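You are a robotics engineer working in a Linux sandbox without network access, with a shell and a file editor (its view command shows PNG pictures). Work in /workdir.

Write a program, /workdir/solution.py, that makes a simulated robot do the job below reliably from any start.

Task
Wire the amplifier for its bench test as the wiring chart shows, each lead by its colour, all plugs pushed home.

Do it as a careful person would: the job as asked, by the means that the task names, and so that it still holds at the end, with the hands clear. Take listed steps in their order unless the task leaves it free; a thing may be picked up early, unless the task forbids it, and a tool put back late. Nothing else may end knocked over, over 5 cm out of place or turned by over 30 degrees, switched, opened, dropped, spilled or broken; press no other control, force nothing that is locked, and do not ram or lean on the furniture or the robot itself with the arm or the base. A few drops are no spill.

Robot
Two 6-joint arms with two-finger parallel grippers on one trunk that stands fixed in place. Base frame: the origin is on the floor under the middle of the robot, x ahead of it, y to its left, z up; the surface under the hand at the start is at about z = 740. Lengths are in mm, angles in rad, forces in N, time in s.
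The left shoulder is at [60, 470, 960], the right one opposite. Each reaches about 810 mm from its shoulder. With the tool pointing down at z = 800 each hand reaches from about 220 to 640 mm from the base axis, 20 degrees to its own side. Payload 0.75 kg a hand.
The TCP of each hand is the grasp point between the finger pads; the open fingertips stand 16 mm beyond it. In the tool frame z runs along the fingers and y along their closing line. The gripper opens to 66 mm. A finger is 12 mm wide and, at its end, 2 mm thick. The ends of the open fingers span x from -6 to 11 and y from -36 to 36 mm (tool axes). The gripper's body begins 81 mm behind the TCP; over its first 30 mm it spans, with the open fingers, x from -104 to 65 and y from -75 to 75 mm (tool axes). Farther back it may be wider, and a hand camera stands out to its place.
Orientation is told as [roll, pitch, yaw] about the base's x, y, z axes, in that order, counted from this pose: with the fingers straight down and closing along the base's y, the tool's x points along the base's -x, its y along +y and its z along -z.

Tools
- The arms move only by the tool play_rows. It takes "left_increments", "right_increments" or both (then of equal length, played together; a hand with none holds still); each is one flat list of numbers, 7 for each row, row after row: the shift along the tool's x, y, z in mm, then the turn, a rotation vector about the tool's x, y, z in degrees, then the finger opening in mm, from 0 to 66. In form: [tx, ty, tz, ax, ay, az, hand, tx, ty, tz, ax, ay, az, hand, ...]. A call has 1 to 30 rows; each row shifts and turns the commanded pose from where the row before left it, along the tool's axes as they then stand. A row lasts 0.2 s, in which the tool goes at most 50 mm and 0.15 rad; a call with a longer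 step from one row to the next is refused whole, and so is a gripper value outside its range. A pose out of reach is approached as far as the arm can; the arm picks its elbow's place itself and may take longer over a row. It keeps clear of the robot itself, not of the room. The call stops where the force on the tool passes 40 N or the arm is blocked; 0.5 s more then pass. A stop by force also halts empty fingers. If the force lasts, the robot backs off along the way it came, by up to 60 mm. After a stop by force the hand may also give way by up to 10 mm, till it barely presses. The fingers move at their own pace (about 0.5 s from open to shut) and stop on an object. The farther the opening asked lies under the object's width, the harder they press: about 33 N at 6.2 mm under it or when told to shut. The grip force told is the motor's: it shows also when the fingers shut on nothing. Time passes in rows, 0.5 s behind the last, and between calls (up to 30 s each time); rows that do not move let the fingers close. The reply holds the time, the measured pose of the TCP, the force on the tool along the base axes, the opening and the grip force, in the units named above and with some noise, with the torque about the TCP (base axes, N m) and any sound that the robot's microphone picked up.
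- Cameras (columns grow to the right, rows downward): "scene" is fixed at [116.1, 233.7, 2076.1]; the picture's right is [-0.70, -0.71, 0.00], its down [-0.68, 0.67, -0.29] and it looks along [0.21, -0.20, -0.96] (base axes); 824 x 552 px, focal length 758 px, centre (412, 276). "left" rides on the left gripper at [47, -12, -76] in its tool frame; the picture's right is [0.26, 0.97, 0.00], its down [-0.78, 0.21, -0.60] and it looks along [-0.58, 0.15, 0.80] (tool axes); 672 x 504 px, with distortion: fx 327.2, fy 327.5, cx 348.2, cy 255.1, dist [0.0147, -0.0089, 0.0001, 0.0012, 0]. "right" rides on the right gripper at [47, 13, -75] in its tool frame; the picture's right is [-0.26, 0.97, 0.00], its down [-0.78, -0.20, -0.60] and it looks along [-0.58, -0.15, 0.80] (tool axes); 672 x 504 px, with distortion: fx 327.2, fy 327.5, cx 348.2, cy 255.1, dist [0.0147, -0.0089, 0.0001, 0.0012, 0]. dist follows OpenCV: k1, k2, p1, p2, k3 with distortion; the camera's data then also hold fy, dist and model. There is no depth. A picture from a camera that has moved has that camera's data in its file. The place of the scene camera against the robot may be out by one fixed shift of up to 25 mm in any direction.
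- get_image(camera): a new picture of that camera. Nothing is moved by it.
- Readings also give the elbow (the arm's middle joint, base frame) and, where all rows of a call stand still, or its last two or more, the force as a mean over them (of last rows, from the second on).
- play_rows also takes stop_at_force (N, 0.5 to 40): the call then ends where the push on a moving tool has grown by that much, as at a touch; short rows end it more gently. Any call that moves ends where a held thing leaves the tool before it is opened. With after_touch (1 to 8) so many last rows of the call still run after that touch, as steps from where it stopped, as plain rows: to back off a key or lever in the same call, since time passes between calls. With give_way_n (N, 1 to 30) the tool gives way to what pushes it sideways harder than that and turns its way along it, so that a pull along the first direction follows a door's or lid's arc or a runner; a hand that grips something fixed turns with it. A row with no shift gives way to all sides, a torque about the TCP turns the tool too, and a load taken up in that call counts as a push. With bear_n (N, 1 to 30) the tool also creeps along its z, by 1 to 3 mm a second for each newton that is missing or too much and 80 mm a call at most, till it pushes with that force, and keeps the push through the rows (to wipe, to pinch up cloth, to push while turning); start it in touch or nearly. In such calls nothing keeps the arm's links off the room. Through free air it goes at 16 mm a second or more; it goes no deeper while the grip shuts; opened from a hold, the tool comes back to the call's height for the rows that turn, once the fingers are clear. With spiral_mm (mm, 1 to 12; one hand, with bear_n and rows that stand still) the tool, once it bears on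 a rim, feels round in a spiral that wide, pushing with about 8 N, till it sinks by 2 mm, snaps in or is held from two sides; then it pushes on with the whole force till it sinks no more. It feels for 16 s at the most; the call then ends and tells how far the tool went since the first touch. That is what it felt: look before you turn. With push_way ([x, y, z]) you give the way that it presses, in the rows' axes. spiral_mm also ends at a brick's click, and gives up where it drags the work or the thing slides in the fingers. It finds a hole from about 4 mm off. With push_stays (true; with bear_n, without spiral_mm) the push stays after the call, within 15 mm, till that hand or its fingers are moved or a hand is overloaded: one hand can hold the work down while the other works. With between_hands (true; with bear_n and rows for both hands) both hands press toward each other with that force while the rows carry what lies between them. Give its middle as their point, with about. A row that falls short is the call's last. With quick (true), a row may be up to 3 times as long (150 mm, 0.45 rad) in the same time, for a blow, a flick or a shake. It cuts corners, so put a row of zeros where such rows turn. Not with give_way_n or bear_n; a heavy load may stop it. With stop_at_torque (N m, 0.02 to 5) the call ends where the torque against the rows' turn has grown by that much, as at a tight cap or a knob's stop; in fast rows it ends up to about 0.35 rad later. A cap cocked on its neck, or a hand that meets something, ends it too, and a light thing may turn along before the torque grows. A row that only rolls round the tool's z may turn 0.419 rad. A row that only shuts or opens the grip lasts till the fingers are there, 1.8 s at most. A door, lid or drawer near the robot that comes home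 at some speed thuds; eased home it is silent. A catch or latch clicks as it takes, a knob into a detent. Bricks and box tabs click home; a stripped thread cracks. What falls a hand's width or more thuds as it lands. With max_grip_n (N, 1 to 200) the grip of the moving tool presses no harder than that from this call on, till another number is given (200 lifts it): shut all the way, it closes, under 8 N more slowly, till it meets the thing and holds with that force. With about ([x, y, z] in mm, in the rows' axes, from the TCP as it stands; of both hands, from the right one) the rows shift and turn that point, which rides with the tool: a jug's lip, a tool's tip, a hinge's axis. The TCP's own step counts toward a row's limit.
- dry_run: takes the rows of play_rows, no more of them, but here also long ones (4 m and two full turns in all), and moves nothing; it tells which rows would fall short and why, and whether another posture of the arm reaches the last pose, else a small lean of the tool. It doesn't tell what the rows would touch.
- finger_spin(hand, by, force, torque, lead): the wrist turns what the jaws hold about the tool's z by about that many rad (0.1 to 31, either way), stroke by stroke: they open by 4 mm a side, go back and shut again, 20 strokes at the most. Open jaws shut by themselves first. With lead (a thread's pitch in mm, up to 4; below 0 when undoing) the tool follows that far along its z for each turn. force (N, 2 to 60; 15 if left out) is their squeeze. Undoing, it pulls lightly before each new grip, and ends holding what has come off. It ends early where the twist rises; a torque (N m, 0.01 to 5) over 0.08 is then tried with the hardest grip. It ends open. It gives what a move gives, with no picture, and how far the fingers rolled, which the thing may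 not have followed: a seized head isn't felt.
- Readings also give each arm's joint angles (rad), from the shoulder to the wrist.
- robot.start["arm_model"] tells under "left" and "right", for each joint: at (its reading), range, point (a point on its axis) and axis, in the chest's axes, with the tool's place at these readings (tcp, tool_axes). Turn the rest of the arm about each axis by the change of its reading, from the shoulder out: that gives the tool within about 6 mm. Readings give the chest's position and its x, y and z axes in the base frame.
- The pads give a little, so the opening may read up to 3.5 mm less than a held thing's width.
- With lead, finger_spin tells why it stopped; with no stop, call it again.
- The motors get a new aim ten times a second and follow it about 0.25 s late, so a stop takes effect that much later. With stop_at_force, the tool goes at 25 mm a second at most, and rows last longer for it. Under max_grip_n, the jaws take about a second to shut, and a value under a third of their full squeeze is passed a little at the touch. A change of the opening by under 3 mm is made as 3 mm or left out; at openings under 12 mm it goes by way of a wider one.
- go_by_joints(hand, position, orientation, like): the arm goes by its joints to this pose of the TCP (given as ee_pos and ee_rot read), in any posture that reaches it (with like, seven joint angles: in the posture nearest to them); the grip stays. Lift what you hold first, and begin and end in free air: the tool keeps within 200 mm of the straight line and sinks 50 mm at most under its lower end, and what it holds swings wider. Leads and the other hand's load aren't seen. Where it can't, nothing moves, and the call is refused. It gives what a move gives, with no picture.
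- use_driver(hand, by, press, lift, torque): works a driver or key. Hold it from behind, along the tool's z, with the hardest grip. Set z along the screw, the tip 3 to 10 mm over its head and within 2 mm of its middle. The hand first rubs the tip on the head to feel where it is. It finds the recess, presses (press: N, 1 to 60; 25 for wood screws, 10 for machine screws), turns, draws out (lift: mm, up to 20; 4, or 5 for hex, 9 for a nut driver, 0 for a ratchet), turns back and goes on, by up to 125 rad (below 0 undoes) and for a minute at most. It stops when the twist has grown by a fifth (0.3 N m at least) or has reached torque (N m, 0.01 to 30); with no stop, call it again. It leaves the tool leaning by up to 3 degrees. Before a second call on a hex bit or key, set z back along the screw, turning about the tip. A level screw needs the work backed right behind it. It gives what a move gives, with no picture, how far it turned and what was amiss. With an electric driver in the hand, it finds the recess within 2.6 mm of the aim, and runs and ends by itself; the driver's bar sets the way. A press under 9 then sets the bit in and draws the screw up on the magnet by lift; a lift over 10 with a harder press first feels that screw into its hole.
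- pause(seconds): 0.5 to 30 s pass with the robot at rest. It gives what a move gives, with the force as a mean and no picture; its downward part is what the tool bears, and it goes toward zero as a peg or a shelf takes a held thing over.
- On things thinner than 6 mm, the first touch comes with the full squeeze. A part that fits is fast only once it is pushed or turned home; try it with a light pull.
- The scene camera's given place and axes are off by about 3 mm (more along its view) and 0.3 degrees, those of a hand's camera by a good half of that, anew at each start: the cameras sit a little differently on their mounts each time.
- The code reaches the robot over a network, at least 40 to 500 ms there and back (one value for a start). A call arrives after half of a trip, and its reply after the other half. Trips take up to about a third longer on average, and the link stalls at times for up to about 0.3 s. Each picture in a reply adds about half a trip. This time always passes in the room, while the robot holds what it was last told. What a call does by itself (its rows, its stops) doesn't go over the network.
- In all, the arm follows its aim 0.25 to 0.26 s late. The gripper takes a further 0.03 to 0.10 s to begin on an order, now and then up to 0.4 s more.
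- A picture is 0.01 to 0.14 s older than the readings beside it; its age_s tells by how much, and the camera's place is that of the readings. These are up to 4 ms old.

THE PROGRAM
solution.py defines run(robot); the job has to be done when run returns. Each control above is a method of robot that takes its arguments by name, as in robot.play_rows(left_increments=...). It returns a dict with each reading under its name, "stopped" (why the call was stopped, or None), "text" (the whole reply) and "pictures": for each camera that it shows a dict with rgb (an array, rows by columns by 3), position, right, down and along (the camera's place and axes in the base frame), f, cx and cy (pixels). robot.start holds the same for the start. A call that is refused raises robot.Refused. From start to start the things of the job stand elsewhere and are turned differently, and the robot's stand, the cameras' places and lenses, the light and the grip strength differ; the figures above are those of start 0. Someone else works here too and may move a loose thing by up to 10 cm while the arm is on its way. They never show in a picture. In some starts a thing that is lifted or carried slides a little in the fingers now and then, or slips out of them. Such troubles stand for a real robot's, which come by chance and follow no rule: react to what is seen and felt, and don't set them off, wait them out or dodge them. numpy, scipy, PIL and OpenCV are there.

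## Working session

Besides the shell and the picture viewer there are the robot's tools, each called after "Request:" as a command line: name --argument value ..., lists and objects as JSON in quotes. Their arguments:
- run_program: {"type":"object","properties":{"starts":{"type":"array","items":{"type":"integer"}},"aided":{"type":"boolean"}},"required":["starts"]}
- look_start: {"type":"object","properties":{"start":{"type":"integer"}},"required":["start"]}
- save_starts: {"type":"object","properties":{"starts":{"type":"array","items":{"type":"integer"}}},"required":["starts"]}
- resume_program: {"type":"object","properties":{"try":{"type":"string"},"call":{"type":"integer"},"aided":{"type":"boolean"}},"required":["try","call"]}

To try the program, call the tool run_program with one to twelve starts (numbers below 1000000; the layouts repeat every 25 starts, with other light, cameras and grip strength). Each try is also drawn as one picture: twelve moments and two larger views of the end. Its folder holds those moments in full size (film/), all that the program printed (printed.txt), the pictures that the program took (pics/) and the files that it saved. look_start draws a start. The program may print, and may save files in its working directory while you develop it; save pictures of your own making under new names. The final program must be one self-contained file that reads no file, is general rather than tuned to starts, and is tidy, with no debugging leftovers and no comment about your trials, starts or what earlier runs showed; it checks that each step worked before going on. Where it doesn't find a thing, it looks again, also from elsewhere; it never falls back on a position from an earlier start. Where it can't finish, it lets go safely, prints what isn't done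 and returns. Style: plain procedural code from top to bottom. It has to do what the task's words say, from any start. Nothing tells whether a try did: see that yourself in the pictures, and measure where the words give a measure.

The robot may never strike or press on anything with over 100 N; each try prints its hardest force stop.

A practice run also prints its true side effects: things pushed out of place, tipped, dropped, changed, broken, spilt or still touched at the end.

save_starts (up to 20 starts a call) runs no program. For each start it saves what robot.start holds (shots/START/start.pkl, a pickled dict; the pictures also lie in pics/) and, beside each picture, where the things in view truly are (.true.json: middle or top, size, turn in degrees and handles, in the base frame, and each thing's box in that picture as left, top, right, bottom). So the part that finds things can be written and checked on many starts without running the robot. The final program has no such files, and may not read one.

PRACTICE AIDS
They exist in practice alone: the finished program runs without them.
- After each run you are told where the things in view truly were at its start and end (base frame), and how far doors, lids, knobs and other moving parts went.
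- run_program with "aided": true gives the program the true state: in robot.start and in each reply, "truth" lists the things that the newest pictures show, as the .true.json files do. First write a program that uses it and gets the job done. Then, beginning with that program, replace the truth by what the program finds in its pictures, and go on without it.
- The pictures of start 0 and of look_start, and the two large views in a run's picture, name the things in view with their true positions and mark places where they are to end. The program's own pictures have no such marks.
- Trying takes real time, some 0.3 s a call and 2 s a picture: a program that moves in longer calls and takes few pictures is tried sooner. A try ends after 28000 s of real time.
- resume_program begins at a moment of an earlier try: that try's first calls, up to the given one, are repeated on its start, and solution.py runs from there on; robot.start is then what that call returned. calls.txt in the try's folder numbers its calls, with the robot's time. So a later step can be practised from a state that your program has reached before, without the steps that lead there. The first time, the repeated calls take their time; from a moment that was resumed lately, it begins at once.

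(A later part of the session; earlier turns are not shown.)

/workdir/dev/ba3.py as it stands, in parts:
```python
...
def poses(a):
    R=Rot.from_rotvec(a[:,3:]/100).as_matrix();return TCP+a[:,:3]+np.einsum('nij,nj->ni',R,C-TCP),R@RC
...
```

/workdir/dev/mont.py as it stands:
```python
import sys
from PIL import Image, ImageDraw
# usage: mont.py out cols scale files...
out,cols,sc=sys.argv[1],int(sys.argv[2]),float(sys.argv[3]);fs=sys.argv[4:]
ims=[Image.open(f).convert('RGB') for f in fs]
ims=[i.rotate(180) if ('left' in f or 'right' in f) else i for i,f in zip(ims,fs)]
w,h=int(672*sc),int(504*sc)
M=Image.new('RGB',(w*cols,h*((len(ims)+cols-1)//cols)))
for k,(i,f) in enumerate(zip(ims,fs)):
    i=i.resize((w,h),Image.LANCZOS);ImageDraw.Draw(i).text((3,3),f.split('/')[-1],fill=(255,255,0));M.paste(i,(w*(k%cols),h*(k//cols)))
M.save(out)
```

View /workdir/v/a.png

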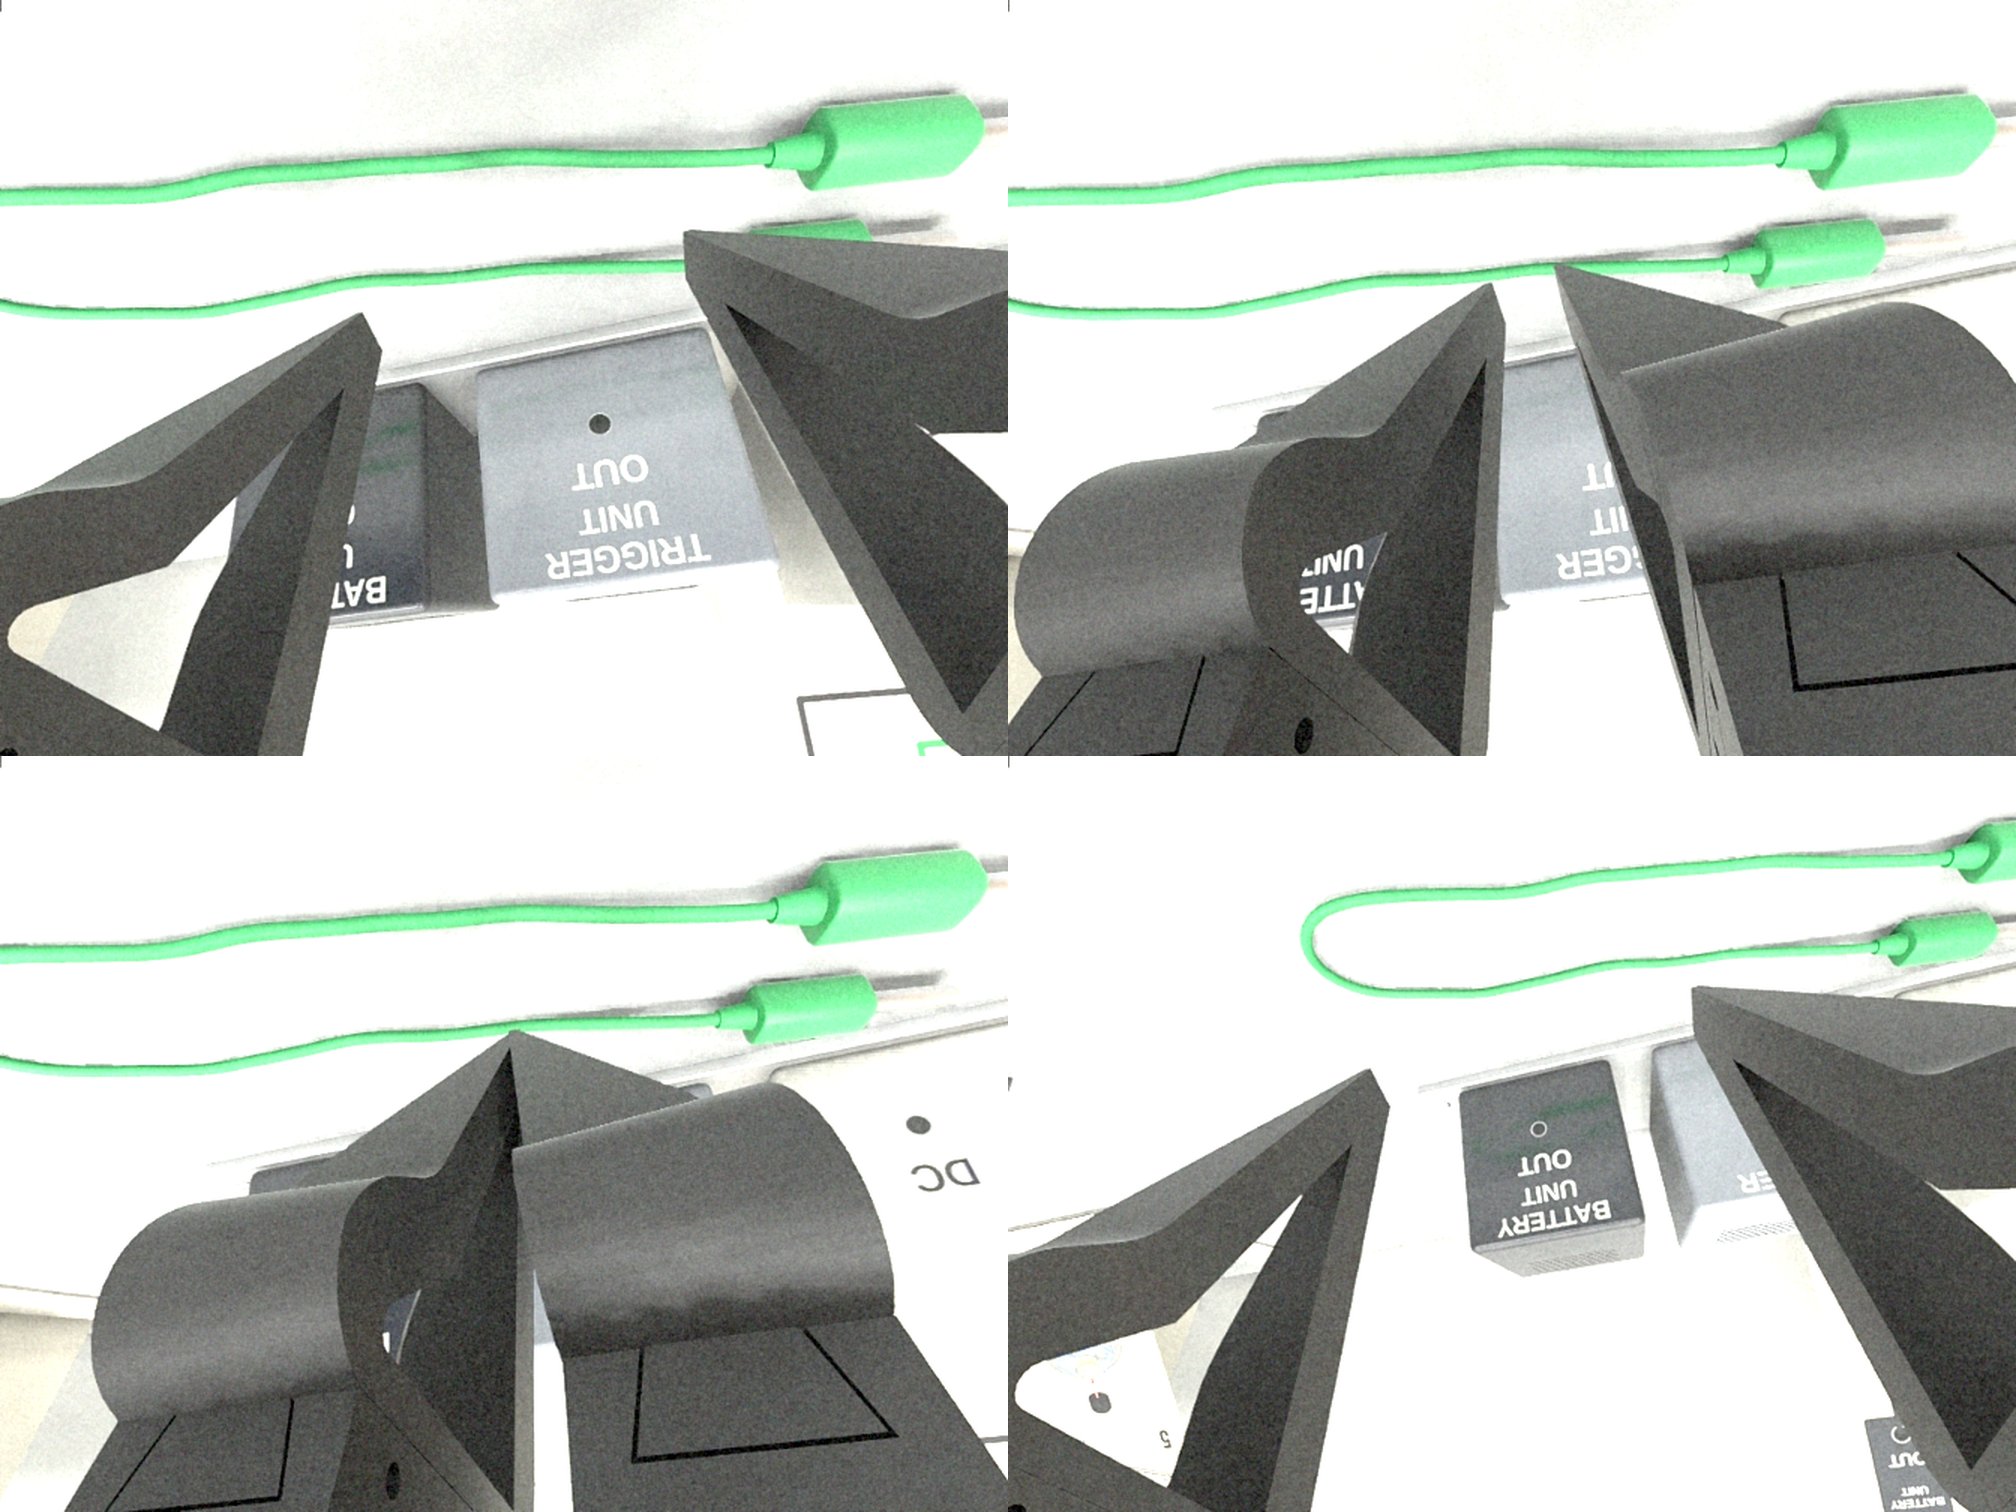

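```bash
cd /workdir; cat > dev/lib0.py <<'E'
import numpy as np, pickle, time, cv2
from scipy.spatial.transform import Rotation
np.set_printoptions(precision=2,suppress=True,linewidth=220)
DOWN = np.diag([-1.0, 1.0, -1.0])
JOINTS = [0, 1, 3, 4, 5, 6]
LOG=[]
def turn(v): return cv2.Rodrigues(np.asarray(v, float))[0]
def turn_vector(R): return Rotation.from_matrix(R).as_rotvec()
def pose(R, p):
    T = np.eye(4); T[:3, :3], T[:3, 3] = R, p
    return T
def inverse(T): return pose(T[:3, :3].T, -T[:3, :3].T @ T[:3, 3])
def hand_pose(p,tilt,yaw,roll=0):
    return pose(turn([0,0,np.radians(yaw)])@turn([np.radians(roll),0,0])@turn([0,-np.radians(tilt),0])@DOWN,p)
def difference(A,B): return np.r_[A[:3,3]-B[:3,3],turn_vector(A[:3,:3]@B[:3,:3].T)]
def chain(arm,q):
    T=np.eye(4);axes=[];points=[]
    for axis,point,angle in zip(arm['axes'],arm['points'],q-arm['at']):
        axes.append(T[:3,:3]@axis);points.append(T[:3,:3]@point+T[:3,3])
        R=turn(axis*angle);T=T@pose(R,point-R@point)
    return T@arm['tool'],np.array(axes),np.array(points)
def forward(arm,q): return chain(arm,q)[0]
def jacobian(arm,q):
    T,axes,points=chain(arm,q)
    return np.vstack([np.cross(axes,T[:3,3]-points).T,axes.T])
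def solve(arm,T,q):
    q=np.array(q,float)
    for i in range(40):
        d=np.linalg.solve(jacobian(arm,q),difference(T,forward(arm,q)));q+=d/max(1,np.abs(d).max()/.2)
        if np.abs(d).max()<1e-6:break
    return q
def read_pose(r,h): return pose(Rotation.from_euler('xyz',r[h+'_ee_rot']).as_matrix()@DOWN,r[h+'_ee_pos'])
def make_arm(robot,h):
    st=robot.start;m=st['arm_model'][h];c=np.array(st['chest position']);ax=np.array(m['axis'])[JOINTS]
    arm=dict(name=h,robot=robot,at=np.array(m['at'])[JOINTS],points=np.array(m['point'])[JOINTS]+c,axes=ax/np.linalg.norm(ax,axis=1)[:,None],
      tool=pose(Rotation.from_matrix(np.array(m['tool_axes']).T).as_matrix(),np.array(m['tcp'])+c),off=np.zeros(6),gap=66.)
    note(arm,st);arm['aim']=read_pose(st,h);arm['qa']=arm['q'].copy();return arm
def note(arm,r,tag=''):
    h=arm['name'];arm['r']=r;qp=arm.get('q');arm['q']=solve(arm,read_pose(r,h),np.array(r[h+'_joint angles'])[JOINTS])
    if qp is not None:
        arm['qa']=solve(arm,arm['aim'],arm['q']);T=true_pose(arm)
        extra=[l for l in r['text'].split('\n') if not l.startswith(('left_','right_','clock','chest')) and 'joints allow' not in l]
        print(f"{tag} t={r['clock']:.1f} p={T[:3,3]} rot={np.degrees(Rotation.from_matrix(T[:3,:3]@DOWN).as_euler('xyz'))} dq={np.round((arm['q']-qp)*1e3,1)} lag={np.round((arm['qa']-arm['q'])*1e3,1)} F={r[h+'_contact_force']} gap={r[h+'_finger_gap']} gf={r[h+'_grip_force']}",r['stopped'] or '',extra or '')
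        LOG.append(dict(tag=tag,hand=h,r=r,q=arm['q'].copy(),qa=arm['qa'].copy()))
def true_pose(arm): return forward(arm,arm['q']+arm['off'])
def play(arm,poses,gap=None,hold=0,tag='',**kw):
    arm['gap']=arm['gap'] if gap is None else gap
    rows=[]
    for T in poses+[poses[-1]]*hold:
        d=inverse(arm['aim'])@T;rows.append([*d[:3,3],*np.degrees(turn_vector(d[:3,:3])),arm['gap']]);arm['aim']=T
    for i in range(0,len(rows),30):
        r=arm['robot'].play_rows(**{arm['name']+'_increments':[float(x) for w in rows[i:i+30] for x in w]},**kw)
    note(arm,r,tag);return r
def joint_move(arm,q,n=None,step=25,**kw):
    q0=arm['qa'];d=difference(forward(arm,q),forward(arm,q0))
    n=n or int(np.ceil(max(np.linalg.norm(d[:3])/step,np.linalg.norm(d[3:])/.1,np.abs(q-q0).max()/.12,.1)))
    return play(arm,[forward(arm,q0+(q-q0)*(i+1)/n) for i in range(n)],**kw)
def sync(arm,q):
    T=forward(arm,q);r=arm['robot'].go_by_joints(hand=arm['name'],position=T[:3,3].tolist(),orientation=Rotation.from_matrix(T[:3,:3]@DOWN).as_euler('xyz').tolist())
    arm['aim']=T;note(arm,r,'sync')
def joints_for(arm,T): return solve(arm,T,arm['q']+arm['off'])-arm['off']
LAG=np.array([4,20,8,4,5,3])*1e-3
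def settle(arm,T,tol=.5,tries=5,tag='settle',step=6):
    for i in range(tries):
        d=difference(T,true_pose(arm))
        if np.linalg.norm(d[:3])<tol and np.linalg.norm(d[3:])<.01: break
        q=joints_for(arm,T);dq=q-arm['q'];lag=arm['qa']-arm['q'];s=np.sign(dq)
        new=np.where(np.abs(dq)<3e-4,lag,s*np.maximum(s*lag,LAG*.7))
        joint_move(arm,q+new,step=step,hold=1,tag=tag)
    print('   err',difference(T,true_pose(arm))*[1,1,1,57.3,57.3,57.3])
def snap(arm,tag=''):
    r=arm['robot'].get_image(camera=arm['name']);LOG.append(dict(tag=tag,cam=arm['name'],r=r,last=arm['r'],q=arm['q'].copy()));return r
def save(): pickle.dump(LOG,open('log.pkl','wb'))
E
cat > dev/e3.py <<'E'
def run(robot):
    LOG.append(dict(tag='start',r=robot.start))
    L=make_arm(robot,'left');R=make_arm(robot,'right')
    L['off']=np.radians([-1.61,-.44+.15*-.9,-.54+.4,4.06,1.79+.2,.41])
    sync(R,joints_for(R,hand_pose([330,-420,950],0,0)))
    sync(L,joints_for(L,hand_pose([470,150,830],25,0)))
    for sg in (1,-1,1):
        for i in range(8):
            joint_move(L,L['qa']+sg*np.array([5,10,-8,5,5,5])*1e-3,n=2,hold=1,tag=f'stair{sg}')
    tilt=25
    def at(c,yaw,grip=0):
        T=hand_pose([0,0,0],tilt,yaw);T[:3,3]=np.array(c)-T[:3,2]*11.5;return T
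    c=np.array([428,-3,749.8])
    joint_move(L,joints_for(L,at(c+[0,20,70],-90)),gap=32,hold=1,tag='above');snap(L,'above')
    settle(L,at(c+[0,0,20],-90),tol=1);snap(L,'near')
    for z in (10,4,0,-3): settle(L,at(c+[0,0,z],-90),tol=1,tries=2)
    snap(L,'down')
    play(L,[L['aim']],gap=0,hold=4,tag='close');snap(L,'closed')
    joint_move(L,joints_for(L,at(c+[0,0,70],-90)),hold=1,tag='lift');snap(L,'lifted')
    s=np.array([552.1+1.5-2.9,-176+3+333.9,740+41.9+1.8])
    joint_move(L,joints_for(L,at(s+[-80,0,30],.3)),hold=1,tag='carry');snap(L,'carried')
    for x in (-60,-45,-38,-33):
        settle(L,at(s+[x,0,0],.3));snap(L,f'x{x}')
    robot.get_image(camera='scene')
    save()
E
cat dev/lib0.py dev/e3.py > solution.py
```

```text
(no output)
```

Request:
run_program --starts '[1]' --aided true

```text
start 1: the program ran to its end; ended at 98 s after 73 calls; force stops 0; side effects: blue lead b is still touched; picture: runs/006_start1/film.png
truly, at the start (base frame, mm): red lead middle [481.0, 22.0, 743.0]; red plug middle [519.0, -109.0, 746.0], turned -8.0 degrees; red plug middle [483.0, -97.0, 746.0], turned 153.0 degrees; blue lead middle [447.0, 132.0, 743.0]; blue plug middle [465.0, -5.0, 746.0], turned 82.0 degrees; blue plug middle [427.0, -4.0, 746.0], turned 9.0 degrees; yellow lead middle [253.0, 71.0, 742.0]; yellow plug middle [333.0, -42.0, 746.0], turned -161.0 degrees; yellow plug middle [299.0, -60.0, 746.0], turned -161.0 degrees; green lead middle [482.0, -362.0, 743.0]; green plug middle [494.0, -216.0, 747.0], turned 9.0 degrees; green plug middle [456.0, -218.0, 747.0], turned 176.0 degrees; black lead middle [281.0, -332.0, 743.0]; black plug middle [342.0, -210.0, 746.0], turned -9.0 degrees; black plug middle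 [306.0, -198.0, 746.0], turned 151.0 degrees; wiring chart middle [760.0, -176.0, 891.0], turned -87.0 degrees
truly, at the end (base frame, mm): red lead middle [478.0, 25.0, 743.0]; red plug middle [519.0, -109.0, 746.0], turned -10.0 degrees; red plug middle [477.0, -89.0, 746.0], turned 137.0 degrees; blue lead middle [452.0, 165.0, 752.0]; blue plug middle [465.0, -5.0, 746.0], turned 10.0 degrees; blue plug middle [520.0, 162.0, 780.0], turned -23.0 degrees; yellow lead middle [253.0, 71.0, 742.0]; yellow plug middle [333.0, -42.0, 746.0], turned -161.0 degrees; yellow plug middle [299.0, -60.0, 746.0], turned -161.0 degrees; green lead middle [482.0, -362.0, 743.0]; green plug middle [494.0, -216.0, 747.0], turned 9.0 degrees; green plug middle [456.0, -218.0, 747.0], turned 176.0 degrees; black lead middle [281.0, -332.0, 743.0]; black plug middle [342.0, -210.0, 746.0], turned -9.0 degrees; black plug middle [306.0, -198.0, 746.0], turned 151.0 degrees; finger link middle [368.0, -685.0, 778.0], turned 90.0 degrees
62 788.79] rot=[  0.13 -24.41   0.39] dq=[ -3.4 -16.1   1.5  14.4  -5.  -10.1] lag=[ -0.9 -44.4 -10.2  -0.5  -1.3  -4.2] F=[1.6, -3.7, -5.5] gap=11.8 gf=32.6  
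settle t=81.0 p=[500.14 162.38 793.02] rot=[  0.05 -24.8    0.51] dq=[ 0.3 -7.4 -0.8 -4.5  3.6  3.5] lag=[  4.4 -44.1 -14.1  -4.4   3.4   0.4] F=[1.7, -0.7, -7.2] gap=11.8 gf=33.7  
settle t=82.1 p=[500.36 161.47 794.28] rot=[  0.37 -25.1    0.13] dq=[ 3.4 -0.5 -2.3 -9.3  3.8  3.8] lag=[  2.5 -43.3 -15.7   3.4  -0.4  -7.5] F=[-0.1, 0.0, -5.4] gap=11.8 gf=32.7  
   err [ 0.48 -0.6  -0.16 -0.34  0.1   0.01]
settle t=84.4 p=[506.81 160.62 784.41] rot=[  0.63 -24.4   -0.08] dq=[ -9.6  38.1 -38.9  18.7   5.7 -27.2] lag=[-4.7 -9.1 -6.5  4.3  2.8 -7.8] F=[-7.7, 7.5, 2.8] gap=11.8 gf=32.8  
settle t=85.7 p=[504.9  163.26 781.77] rot=[  0.76 -23.78  -0.21] dq=[ -3.9  -0.3   8.1  11.   -1.7 -12.4] lag=[ -2.7 -36.8   6.7  -5.7  -2.5   4.3] F=[7.1, -6.3, -2.3] gap=11.8 gf=32.8  
settle t=87.1 p=[505.29 163.18 786.09] rot=[  0.81 -24.29  -0.02] dq=[  2.5  -9.    3.  -11.8   3.6  13.1] lag=[  2.3 -50.5   4.7  -4.    0.9   3.3] F=[8.7, -6.4, -5.8] gap=11.8 gf=32.7  
settle t=88.6 p=[506.77 160.82 792.14] rot=[  0.09 -24.77   0.2 ] dq=[  0.3 -10.7  -1.1   4.2  -3.   -2.8] lag=[ -3.6 -53.5  -6.4   0.3  -3.1  -0.4] F=[2.6, -2.9, -5.3] gap=11.8 gf=33.0  
settle t=89.6 p=[508.75 161.64 795.9 ] rot=[ -0.22 -25.04   0.37] dq=[-4.2 -7.4  0.6  2.3 -1.5 -4.8] lag=[ -0.3 -49.1  -7.9  -7.6   5.4   8.6] F=[2.5, -2.8, -5.0] gap=11.8 gf=32.7  
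   err [-0.91 -0.76 -1.78  0.2   0.04  0.02]
settle t=92.1 p=[510.41 164.52 783.74] rot=[  0.89 -23.86   0.23] dq=[ -6.   33.8 -23.8   9.8  15.2 -12.9] lag=[-0.2 -5.1 -6.2 -3.4 -1.2  1.7] F=[-8.4, 7.9, 2.9] gap=11.8 gf=32.8  
settle t=93.6 p=[510.23 164.27 783.92] rot=[  1.06 -23.99  -0.04] dq=[ 1.5 -0.5  1.  -4.8 -0.3  1. ] lag=[  4.  -32.6   6.3  -4.8  -9.8   5. ] F=[0.4, 0.1, -1.1] gap=11.8 gf=33.0  
settle t=94.9 p=[510.04 162.97 784.14] rot=[  0.6  -24.04  -0.05] dq=[-0.  -1.6  2.5  5.1 -8.1 -3.8] lag=[  5.1 -49.5   4.5 -11.2  -8.   11.7] F=[9.6, -7.6, -5.5] gap=11.8 gf=33.0  
settle t=96.3 p=[511.47 161.64 793.71] rot=[  0.28 -24.73   0.46] dq=[  2.5 -17.3  -1.1  -5.7   9.5  10. ] lag=[  3.7 -49.3  -6.3 -12.   -4.2   8.4] F=[0.2, -0.4, -6.3] gap=11.8 gf=33.1  
settle t=97.4 p=[512.68 162.42 794.59] rot=[  0.42 -24.98   0.2 ] dq=[-1.6 -1.3  0.4 -5.5 -1.5 -1.5] lag=[ -2.6 -47.7  -7.3  -7.3 -10.4  -3.9] F=[1.3, -2.2, -5.4] gap=11.8 gf=32.6  
   err [ 0.16 -1.55 -0.46 -0.38 -0.02 -0.08]
```

```bash
cd /workdir; cut -c1-260 runs/006_start1/printed.txt | head -58 | sed 's/  */ /g'; cd runs/006_start1/pics; python3 ../../../dev/mont.py /workdir/v/a.png 3 1 $(ls *_left.png | grep -v ^000 | head -9)
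```

```text
sync t=1.6 p=[ 330. -419.3 944.2] rot=[-0.52 1.6 0.11] dq=[-513.4 -277.8 673.7 -3.2 -379.2 -514. ] lag=[ -5.2 -27.7 6.6 4. -8. -4.6] F=[8.4, 2.4, 0.8] gap=65.9 gf=0.1 
sync t=3.7 p=[468.11 149.22 827.63] rot=[ 0.21 -24.36 0.15] dq=[ -264.2 163.7 623. -538.2 -1074.2 22.9] lag=[ -2.5 -6.3 5.9 -11.1 -9.9 3.6] F=[1.2, -2.2, 3.7] gap=65.9 gf=0.0 
stair1 t=5.0 p=[467.89 150.82 823.86] rot=[ 0.46 -24.4 0.07] dq=[-0.8 5. 6.3 -9.4 -7.3 8.6] lag=[ 3.3 -1.3 -8.4 3.4 2.4 0.1] F=[-1.0, -0.2, 3.9] gap=65.9 gf=0.0 
stair1 t=6.2 p=[464.06 149.21 817.48] rot=[ 0.59 -23.48 0.21] dq=[ 4.8 12.3 -2.3 13.6 2.8 -1.1] lag=[ 3.5 -3.7 -14.1 -5.2 4.6 6.2] F=[-6.1, 8.3, 2.4] gap=65.9 gf=0.1 
stair1 t=7.5 p=[462.58 147.24 814.88] rot=[ 0.96 -23.43 0.27] dq=[ 7.2 8.9 -6.3 -6.7 6.9 13.3] lag=[ 1.3 -2.5 -15.8 6.4 2.7 -2.2] F=[-6.5, 8.5, 1.2] gap=65.9 gf=0.0 
stair1 t=8.7 p=[461.44 144.88 811.95] rot=[ 0.89 -22.88 0.68] dq=[ 3.1 10.5 -11. 11.7 7.1 0.3] lag=[ 3.2 -3. -12.8 -0.3 0.6 2.5] F=[-6.3, 8.3, 2.0] gap=65.9 gf=0.1 
stair1 t=10.0 p=[458.92 142.18 808.48] rot=[ 0.94 -22.71 0.9 ] dq=[ 7.8 8.8 -3.4 -1.9 1.4 13.7] lag=[ 0.4 -1.8 -17.4 6.6 4.2 -6.2] F=[-5.9, 6.1, 2.0] gap=65.9 gf=0.1 
stair1 t=11.2 p=[459.06 140.16 805.06] rot=[ 0.72 -22.29 1.05] dq=[-0.1 11.2 -9.6 11.1 -0.8 -5.7] lag=[ 5.6 -3. -15.8 0.5 10. 4.6] F=[-6.6, 8.9, 1.8] gap=65.9 gf=0.0 
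stair1 t=12.5 p=[457.13 137.72 800.99] rot=[ 1.12 -22. 1.43] dq=[ 7.8 14. -11.7 -1.7 11.4 15.3] lag=[ 2.7 -6.9 -12.1 7.2 3.6 -5.7] F=[-6.8, 8.8, 2.5] gap=65.9 gf=0.0 
stair1 t=13.8 p=[455.57 134.36 798.56] rot=[ 0.81 -21.51 1.67] dq=[ 3.7 8.5 -9.1 13.7 1.9 -3.1] lag=[ 4. -5.4 -11. -1.5 6.7 2.3] F=[-7.0, 8.5, 1.6] gap=65.9 gf=0.0 
stair-1 t=15.0 p=[455.56 134.26 798.46] rot=[ 1.02 -21.52 1.34] dq=[ 0.7 1. -1.3 -1.3 1.9 -4. ] lag=[ -1.6 -16.4 -1.7 -5.2 -0.2 1.4] F=[-0.7, 0.4, 1.3] gap=65.9 gf=0.0 
stair-1 t=16.3 p=[456.14 137.59 797.24] rot=[ 1.58 -21.74 0.92] dq=[ -2.6 -0.8 8. -12.8 -2.6 2.6] lag=[ -4.1 -25.6 -1.7 2.6 -2.6 -6.2] F=[4.4, -5.7, -0.3] gap=65.9 gf=0.0 
stair-1 t=17.6 p=[456.68 141.24 795.84] rot=[ 2.02 -21.72 0.5 ] dq=[-4.8 -1.2 8.2 -5.5 -3.5 -5.2] lag=[ -4.2 -34.4 -1.9 3.1 -4.1 -6. ] F=[5.4, -6.9, -3.0] gap=65.9 gf=0.1 
stair-1 t=18.8 p=[457.19 144.84 794.18] rot=[ 2.07 -21.58 0.18] dq=[ -7.2 -2.6 11.4 0.9 -10.6 -10. ] lag=[ -2.1 -41.8 -5.3 -2.8 1.5 -0.9] F=[7.3, -10.2, -5.1] gap=65.9 gf=0.0 
stair-1 t=20.1 p=[459.01 147.07 797.04] rot=[ 2.14 -21.76 -0.04] dq=[-5.3 -7.3 3.2 -1.2 0.4 -8.6] lag=[ -1.8 -44.5 -0.5 -6.5 -3.9 2.7] F=[8.3, -8.7, -4.5] gap=65.9 gf=0.0 
stair-1 t=21.3 p=[460.4 149.81 799.28] rot=[ 2.4 -22.19 -0.35] dq=[ -3.4 -7.6 7.9 -11.7 -2.6 1.1] lag=[ -3.4 -46.9 -0.4 0.1 -6.3 -3.4] F=[7.9, -10.5, -5.4] gap=65.9 gf=0.1 
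stair-1 t=22.6 p=[462.64 151.33 802.94] rot=[ 2.24 -22.41 -0.46] dq=[ -5.7 -8.2 1.6 1.5 -1. -10. ] lag=[ -2.7 -48.7 6. -6.4 -10.2 1.6] F=[7.8, -7.9, -5.2] gap=65.9 gf=0.1 
stair-1 t=23.8 p=[464.93 154.3 807.59] rot=[ 2.02 -22.82 -0.72] dq=[ -7.8 -14.2 10. -2.2 -7.5 -10.7] lag=[ 0.1 -44.6 3.9 -9.2 -7.7 7.4] F=[8.2, -8.8, -5.3] gap=65.9 gf=0.0 
stair1 t=25.1 p=[464.46 153.3 808.08] rot=[ 1.75 -22.86 -0.33] dq=[ 1.8 -0.9 -0.3 0.9 -0.3 6.9] lag=[ 3.3 -33.7 -3.8 -5.2 -2.4 5.5] F=[4.7, -3.9, -3.0] gap=65.9 gf=0.0 
stair1 t=26.4 p=[463.56 150.2 808.98] rot=[ 1.41 -22.96 -0.34] dq=[ 4.8 -0.3 -2.7 2.3 -1.7 1.7] lag=[ 3.5 -23.4 -9.1 -2.5 4.3 8.8] F=[-3.8, 5.2, -1.1] gap=65.9 gf=0.1 
stair1 t=27.6 p=[462.17 148.36 809.87] rot=[ 1.16 -22.93 0.2 ] dq=[ 4.6 -1.1 -1.9 1.9 4. 10.7] lag=[ 3.9 -12.3 -15.2 0.6 5.4 3.1] F=[-4.3, 5.1, -0.2] gap=65.9 gf=0.0 
stair1 t=28.9 p=[461.1 144.8 811.17] rot=[ 0.67 -22.88 0.8 ] dq=[ 5.5 0.6 -7. 6.2 4. 8. ] lag=[ 3.5 -2.9 -16.2 -0.6 6.3 0.1] F=[-6.1, 7.6, 1.4] gap=65.9 gf=0.1 
stair1 t=30.1 p=[460.11 141.77 808.18] rot=[ 1.04 -22.71 0.78] dq=[ 7.1 12.8 -13.2 -1.4 9.8 7.3] lag=[ 1.4 -5.8 -11.1 5.8 1.5 -2.1] F=[-7.1, 8.9, 1.4] gap=65.9 gf=0.1 
stair1 t=31.4 p=[458.69 140.53 805.16] rot=[ 0.95 -22.18 0.93] dq=[ 1.2 7.2 -4.4 11.4 1.3 -4.4] lag=[ 5.2 -3. -14.7 -0.6 5.2 7.3] F=[-5.7, 8.5, 1.9] gap=65.9 gf=0.1 
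stair1 t=32.7 p=[457.59 136.68 802.52] rot=[ 0.76 -21.73 1.51] dq=[ 5.3 12.3 -15.3 10.5 8.4 5.5] lag=[ 4.9 -5.3 -7.5 -6.1 1.9 6.8] F=[-5.7, 7.3, 3.2] gap=65.9 gf=0.0 
stair1 t=33.9 p=[454.27 134.87 798.66] rot=[ 0.92 -21.52 1.51] dq=[ 7.5 6.9 1.5 -2.2 -0.9 11. ] lag=[ 2.4 -2.2 -17. 1.1 7.8 0.8] F=[-5.8, 8.0, 1.7] gap=65.9 gf=0.1 
above t=38.6 p=[424.05 23.99 822.86] rot=[ -0.65 -24.08 -89.72] dq=[ -30.8 105.5 -285.3 840.8 118.7 -2156.2] lag=[-3.9 -6.7 -9.6 7.1 0. -7.9] F=[-8.0, 7.6, 1.8] gap=32.1 gf=0.0 
settle t=41.7 p=[424.95 4.96 767.44] rot=[ -0.69 -24.08 -89.73] dq=[ 24. 147.2 -82.4 18.1 -67.1 -9.5] lag=[ 1.7 -5.1 -14.6 9.4 1.9 -8. ] F=[-7.5, 8.9, 4.5] gap=32.1 gf=0.0 
settle t=43.3 p=[426.34 1.18 772.68] rot=[ -0.67 -24.64 -90.05] dq=[ 0.3 0.4 -17.9 5.7 12.4 -3.9] lag=[ -4.2 -33.5 -1.8 6.1 -3.4 -4.3] F=[-3.0, 2.9, -1.7] gap=32.1 gf=0.0 
settle t=44.4 p=[425.28 5.43 768.6 ] rot=[ -0.92 -23.97 -89.75] dq=[-2. -0.6 13.3 -6.4 -2.9 3.8] lag=[ -3.6 -52.5 5.2 0.2 -7.6 2.1] F=[9.9, -11.0, -5.8] gap=32.1 gf=0.0 
settle t=45.8 p=[427.54 1.29 780.38] rot=[ 0.23 -25.03 -89.9 ] dq=[ 3.1 -21.2 3.8 0.2 -10.9 5.2] lag=[ 0.3 -50.2 -9.8 5.6 -0.7 -3.1] F=[6.3, -5.5, -5.5] gap=32.1 gf=0.0 
 err [ 0.46 0.57 -0.16 0.03 0.2 -0.19]
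settle t=48.7 p=[426.62 3.34 763.51] rot=[ -0.42 -24.91 -89.84] dq=[ -3.9 31. 1. 20.3 -17.4 -26.3] lag=[ -1.4 4.4 -15.5 -4.1 3.9 7. ] F=[-5.1, 5.9, 6.5] gap=31.9 gf=0.1 
settle t=50.4 p=[428.5 3.24 764.94] rot=[ -0.24 -24.51 -89.88] dq=[ 0. 2.4 -12.8 -15.3 10.6 13.4] lag=[ 4.1 -26. -8.4 1.5 0.6 3.8] F=[-0.3, 1.0, 0.5] gap=32.1 gf=0.1 
 err [-0.5 -1.38 5.29 -0.49 -0.22 -0.02]
settle t=51.8 p=[427.65 2.95 762.38] rot=[ 0.05 -24.79 -89.95] dq=[ 1.6 0.3 10.9 7.2 -17.2 -8. ] lag=[ 3.9 -26.7 0.9 5.9 0.6 -3.9] F=[7.7, -6.0, 2.0] gap=32.1 gf=0.1 
settle t=52.8 p=[427.57 1.25 765.35] rot=[ -0.01 -24.82 -90.27] dq=[ 1.3 -0.4 -10.5 -2.2 12.2 0.8] lag=[ 2.4 -26.9 0.2 11.2 -4.6 -6.4] F=[-6.2, 8.8, 0.8] gap=32.1 gf=0.1 
 err [ 0.43 0.61 -1.13 -0.18 -0.01 0.28]
settle t=54.9 p=[428.16 -0.03 762.27] rot=[ -0.17 -25.79 -89.73] dq=[ -2.8 5.4 6.5 26.6 -19.3 -16.7] lag=[-1.6 16.4 4.1 -6.9 0.2 3.4] F=[-2.8, 3.7, 13.4] gap=31.6 gf=0.1 
settle t=55.9 p=[428.08 -0.05 762.15] rot=[ 0.26 -25.34 -90.27] dq=[ 2.9 0.6 -3.3 -14.6 2.3 5.5] lag=[ 1.1 18.2 -3.8 -10.5 6. 7.7] F=[-8.5, 9.6, 14.3] gap=31.6 gf=0.2 
 err [-0.08 1.91 -1.92 0.34 0.24 0.16]
settle t=57.2 p=[428.1 0.04 762.07] rot=[ 0.14 -25.44 -90.03] dq=[-0.7 -0.3 1.5 3.4 -1.4 0.4] lag=[ -3.8 26.3 5.1 -15. -4.3 8.4] F=[-0.9, 0.0, 17.7] gap=31.8 gf=0.0 
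settle t=58.2 p=[428.41 0.06 761.94] rot=[ 0.25 -25.44 -90.03] dq=[ 0.1 -0. 0.5 -1.3 -2.3 1. ] lag=[ -4.9 34.4 -6.6 -18.1 -2.8 8.1] F=[-6.5, 7.8, 23.2] gap=32.1 gf=0.0 
 err [-0.41 1.8 -4.72 0.44 0.23 -0.08]
close t=60.5 p=[429.09 -0.5 762.12] rot=[ 0.24 -25.37 -89.81] dq=[ 0.5 2.3 -5.8 -4.5 2.4 8.3] lag=[ -5.4 32.2 -0.9 -13.6 -5.2 -0.2] F=[-12.5, 11.5, 21.4] gap=11.9 gf=32.8 
lift t=62.4 p=[421.43 7.05 797.91] rot=[ -1.95 -23.08 -89.28] dq=[ 0.6 -75.2 4.1 -48.6 115.2 63.7] lag=[ -2.2 -49. -13.4 -4.5 15.9 7.1] F=[10.0, -11.2, -5.6] gap=11.9 gf=32.9 
carry t=67.0 p=[460.59 163.5 802.04] rot=[ 1.99 -23.12 -0.62] dq=[ -38.2 -249.2 472.3 -886.7 -198.2 2100.8] lag=[ -3.8 -46.3 5.2 -1.9 -4.7 1.1] F=[7.5, -8.1, -5.7] gap=11.9 gf=32.6 
settle t=69.5 p=[482.18 164.19 782.84] rot=[ 0.77 -24.2 0. ] dq=[-34. 70.1 -48.9 -20.7 -54.4 2. ] lag=[ -3.7 -3.5 -14.5 2.1 2.2 -8.8] F=[-6.6, 6.6, 3.0] gap=11.9 gf=32.6 
settle t=71.2 p=[483.64 164.27 784.34] rot=[ 0.85 -24. -0.19] dq=[ -3.2 -0. -7.7 11.5 7. -17.6] lag=[ -0.4 -31.5 -15.8 -3.8 3.3 2.2] F=[-2.0, 1.7, -2.0] gap=11.9 gf=33.5 
settle t=72.5 p=[485.95 163.06 788.36] rot=[ 0.44 -24.73 0.29] dq=[ 0.8 -5.6 -1.8 -12. -2.2 16. ] lag=[ 5.3 -43.4 -15.2 1.6 5.4 -3. ] F=[5.7, -4.6, -5.5] gap=11.8 gf=33.2 
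settle t=73.7 p=[481.65 162.58 790.85] rot=[ 0.23 -24.61 0.33] dq=[ 5.4 -13.3 14.9 3.1 -1.4 3.6] lag=[ 2.4 -42.1 -8.8 5.1 8.8 -11.7] F=[9.1, -6.9, -6.9] gap=11.8 gf=33.1 
settle t=75.6 p=[481.69 166.25 781.96] rot=[ 1.27 -23.74 -0.41] dq=[ -5.8 19.7 -5.9 5.7 3.9 -18.1] lag=[ 0.1 -4.4 -17.2 1.7 8.4 -2.3] F=[-6.5, 4.8, 3.1] gap=11.8 gf=33.2 
 err [ 4.15 -5.37 12.16 -1.16 -1.26 0.19]
settle t=77.2 p=[499.08 162.97 783.63] rot=[ 0.78 -24.03 0.21] dq=[-19.5 33.2 -72.5 27.1 21.5 -40.6] lag=[ -1.7 -8.2 -11.3 -1.9 3.7 -0.6] F=[-7.6, 6.7, 3.0] gap=11.8 gf=33.1 
settle t=78.5 p=[497.13 164.27 781.14] rot=[ 1.26 -24.08 -0.15] dq=[ 2.7 1. 9.1 -13.1 -3.3 9.9] lag=[ 1.2 -37.2 2.5 5.5 -4.9 -6.1] F=[7.7, -5.9, -2.2] gap=11.8 gf=33.4 
settle t=80.0 p=[498.96 162.62 788.79] rot=[ 0.13 -24.41 0.39] dq=[ -3.4 -16.1 1.5 14.4 -5. -10.1] lag=[ -0.9 -44.4 -10.2 -0.5 -1.3 -4.2] F=[1.6, -3.7, -5.5] gap=11.8 gf=32.6 
settle t=81.0 p=[500.14 162.38 793.02] rot=[ 0.05 -24.8 0.51] dq=[ 0.3 -7.4 -0.8 -4.5 3.6 3.5] lag=[ 4.4 -44.1 -14.1 -4.4 3.4 0.4] F=[1.7, -0.7, -7.2] gap=11.8 gf=33.7 
settle t=82.1 p=[500.36 161.47 794.28] rot=[ 0.37 -25.1 0.13] dq=[ 3.4 -0.5 -2.3 -9.3 3.8 3.8] lag=[ 2.5 -43.3 -15.7 3.4 -0.4 -7.5] F=[-0.1, 0.0, -5.4] gap=11.8 gf=32.7 
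```

View /workdir/v/a.png

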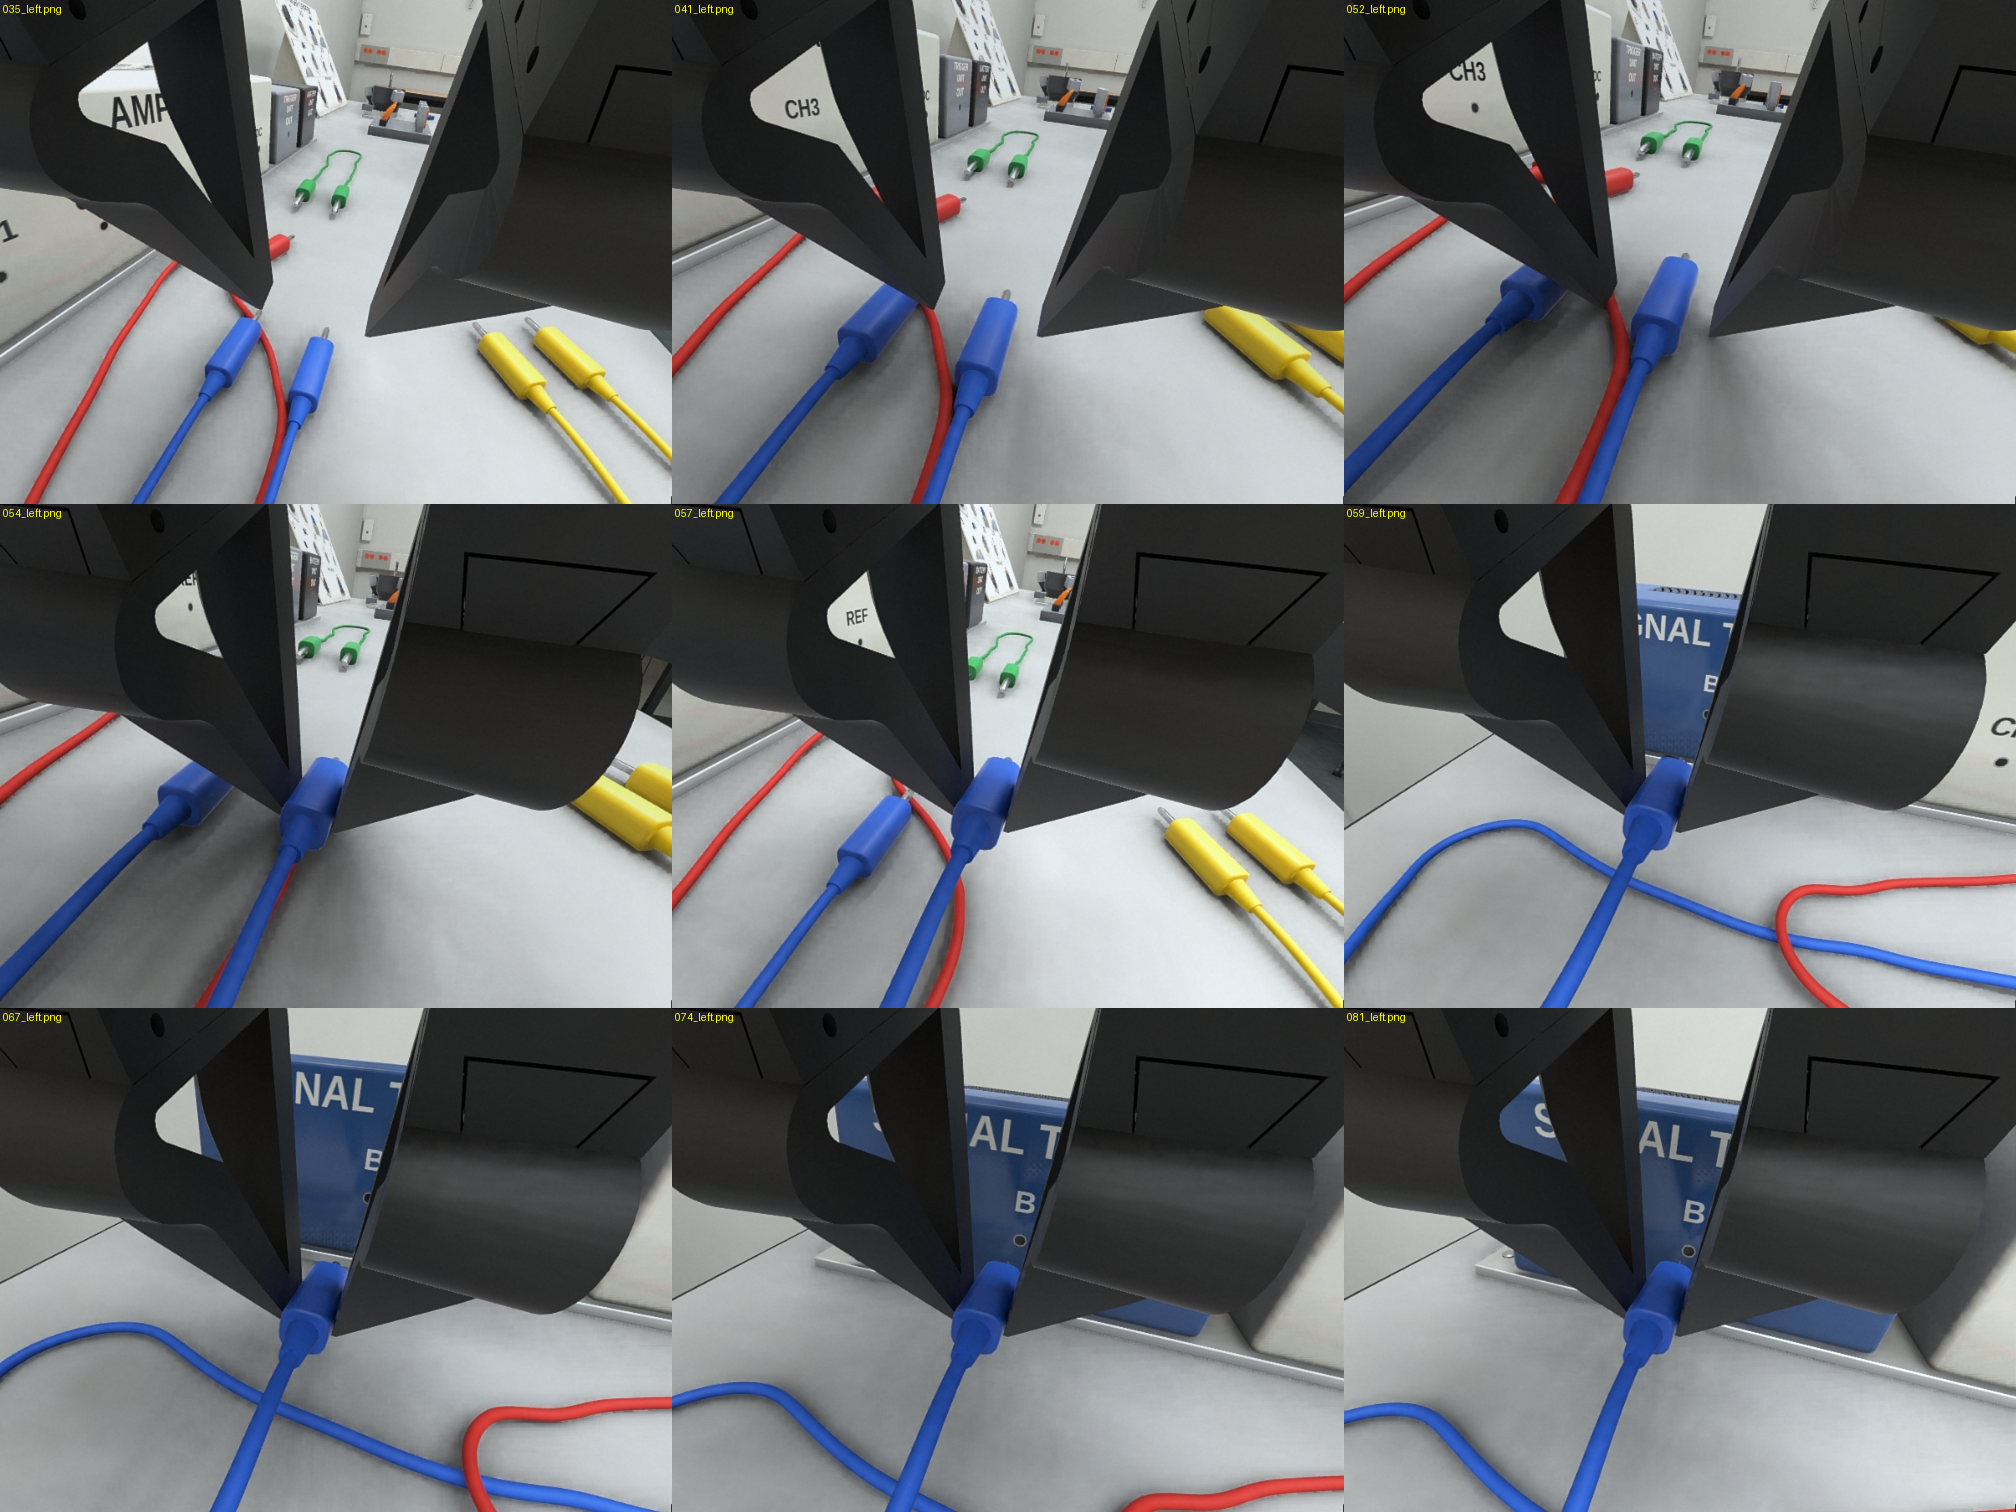

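```bash
cd /workdir; tail -3 runs/006_start1/calls.txt; cat > dev/res0.py <<'E'
def restore(robot,run):
    G=pickle.load(open(f'/workdir/runs/{run}/log.pkl','rb'));now=robot.start;print(list(now.keys()))
    class Rb: start=G[0]['r']
    L=make_arm(Rb,'left');L['robot']=robot;L['off']=np.radians([-1.61,-.44+.15*-.9,-.54+.4,4.06,1.79+.2,.41])
    e=[e for e in G if e.get('hand')=='left'][-1];L['q']=e['q'];L['qa']=e['qa'];L['aim']=forward(L,e['qa']);L['gap']=0.;L['r']=e['r']
    return L
E
cat > dev/e4.py <<'E'
def run(robot):
    L=restore(robot,'006_start1')
    s=np.array([552.1+1.5-2.9,-176+3+333.9,740+41.9+1.8])
    T=hand_pose([0,0,0],25,.3);T[:3,3]=s-T[:3,2]*11.5
    lag=np.array([-3,-4,-13,0,0,0])*1e-3
    for x in range(-31,6,2):
        A=T.copy();A[0,3]+=x
        joint_move(L,joints_for(L,A)+lag,n=2,hold=1,tag=f'x{x}')
        if x%4==1: snap(L)
        if abs(L['r']['left_contact_force'][0])>36: break
    save()
E
cat dev/lib0.py dev/res0.py dev/e4.py > solution.py
```

```text
71 97.4 s play_rows
72 97.5 s get_image
73 97.8 s get_image
```

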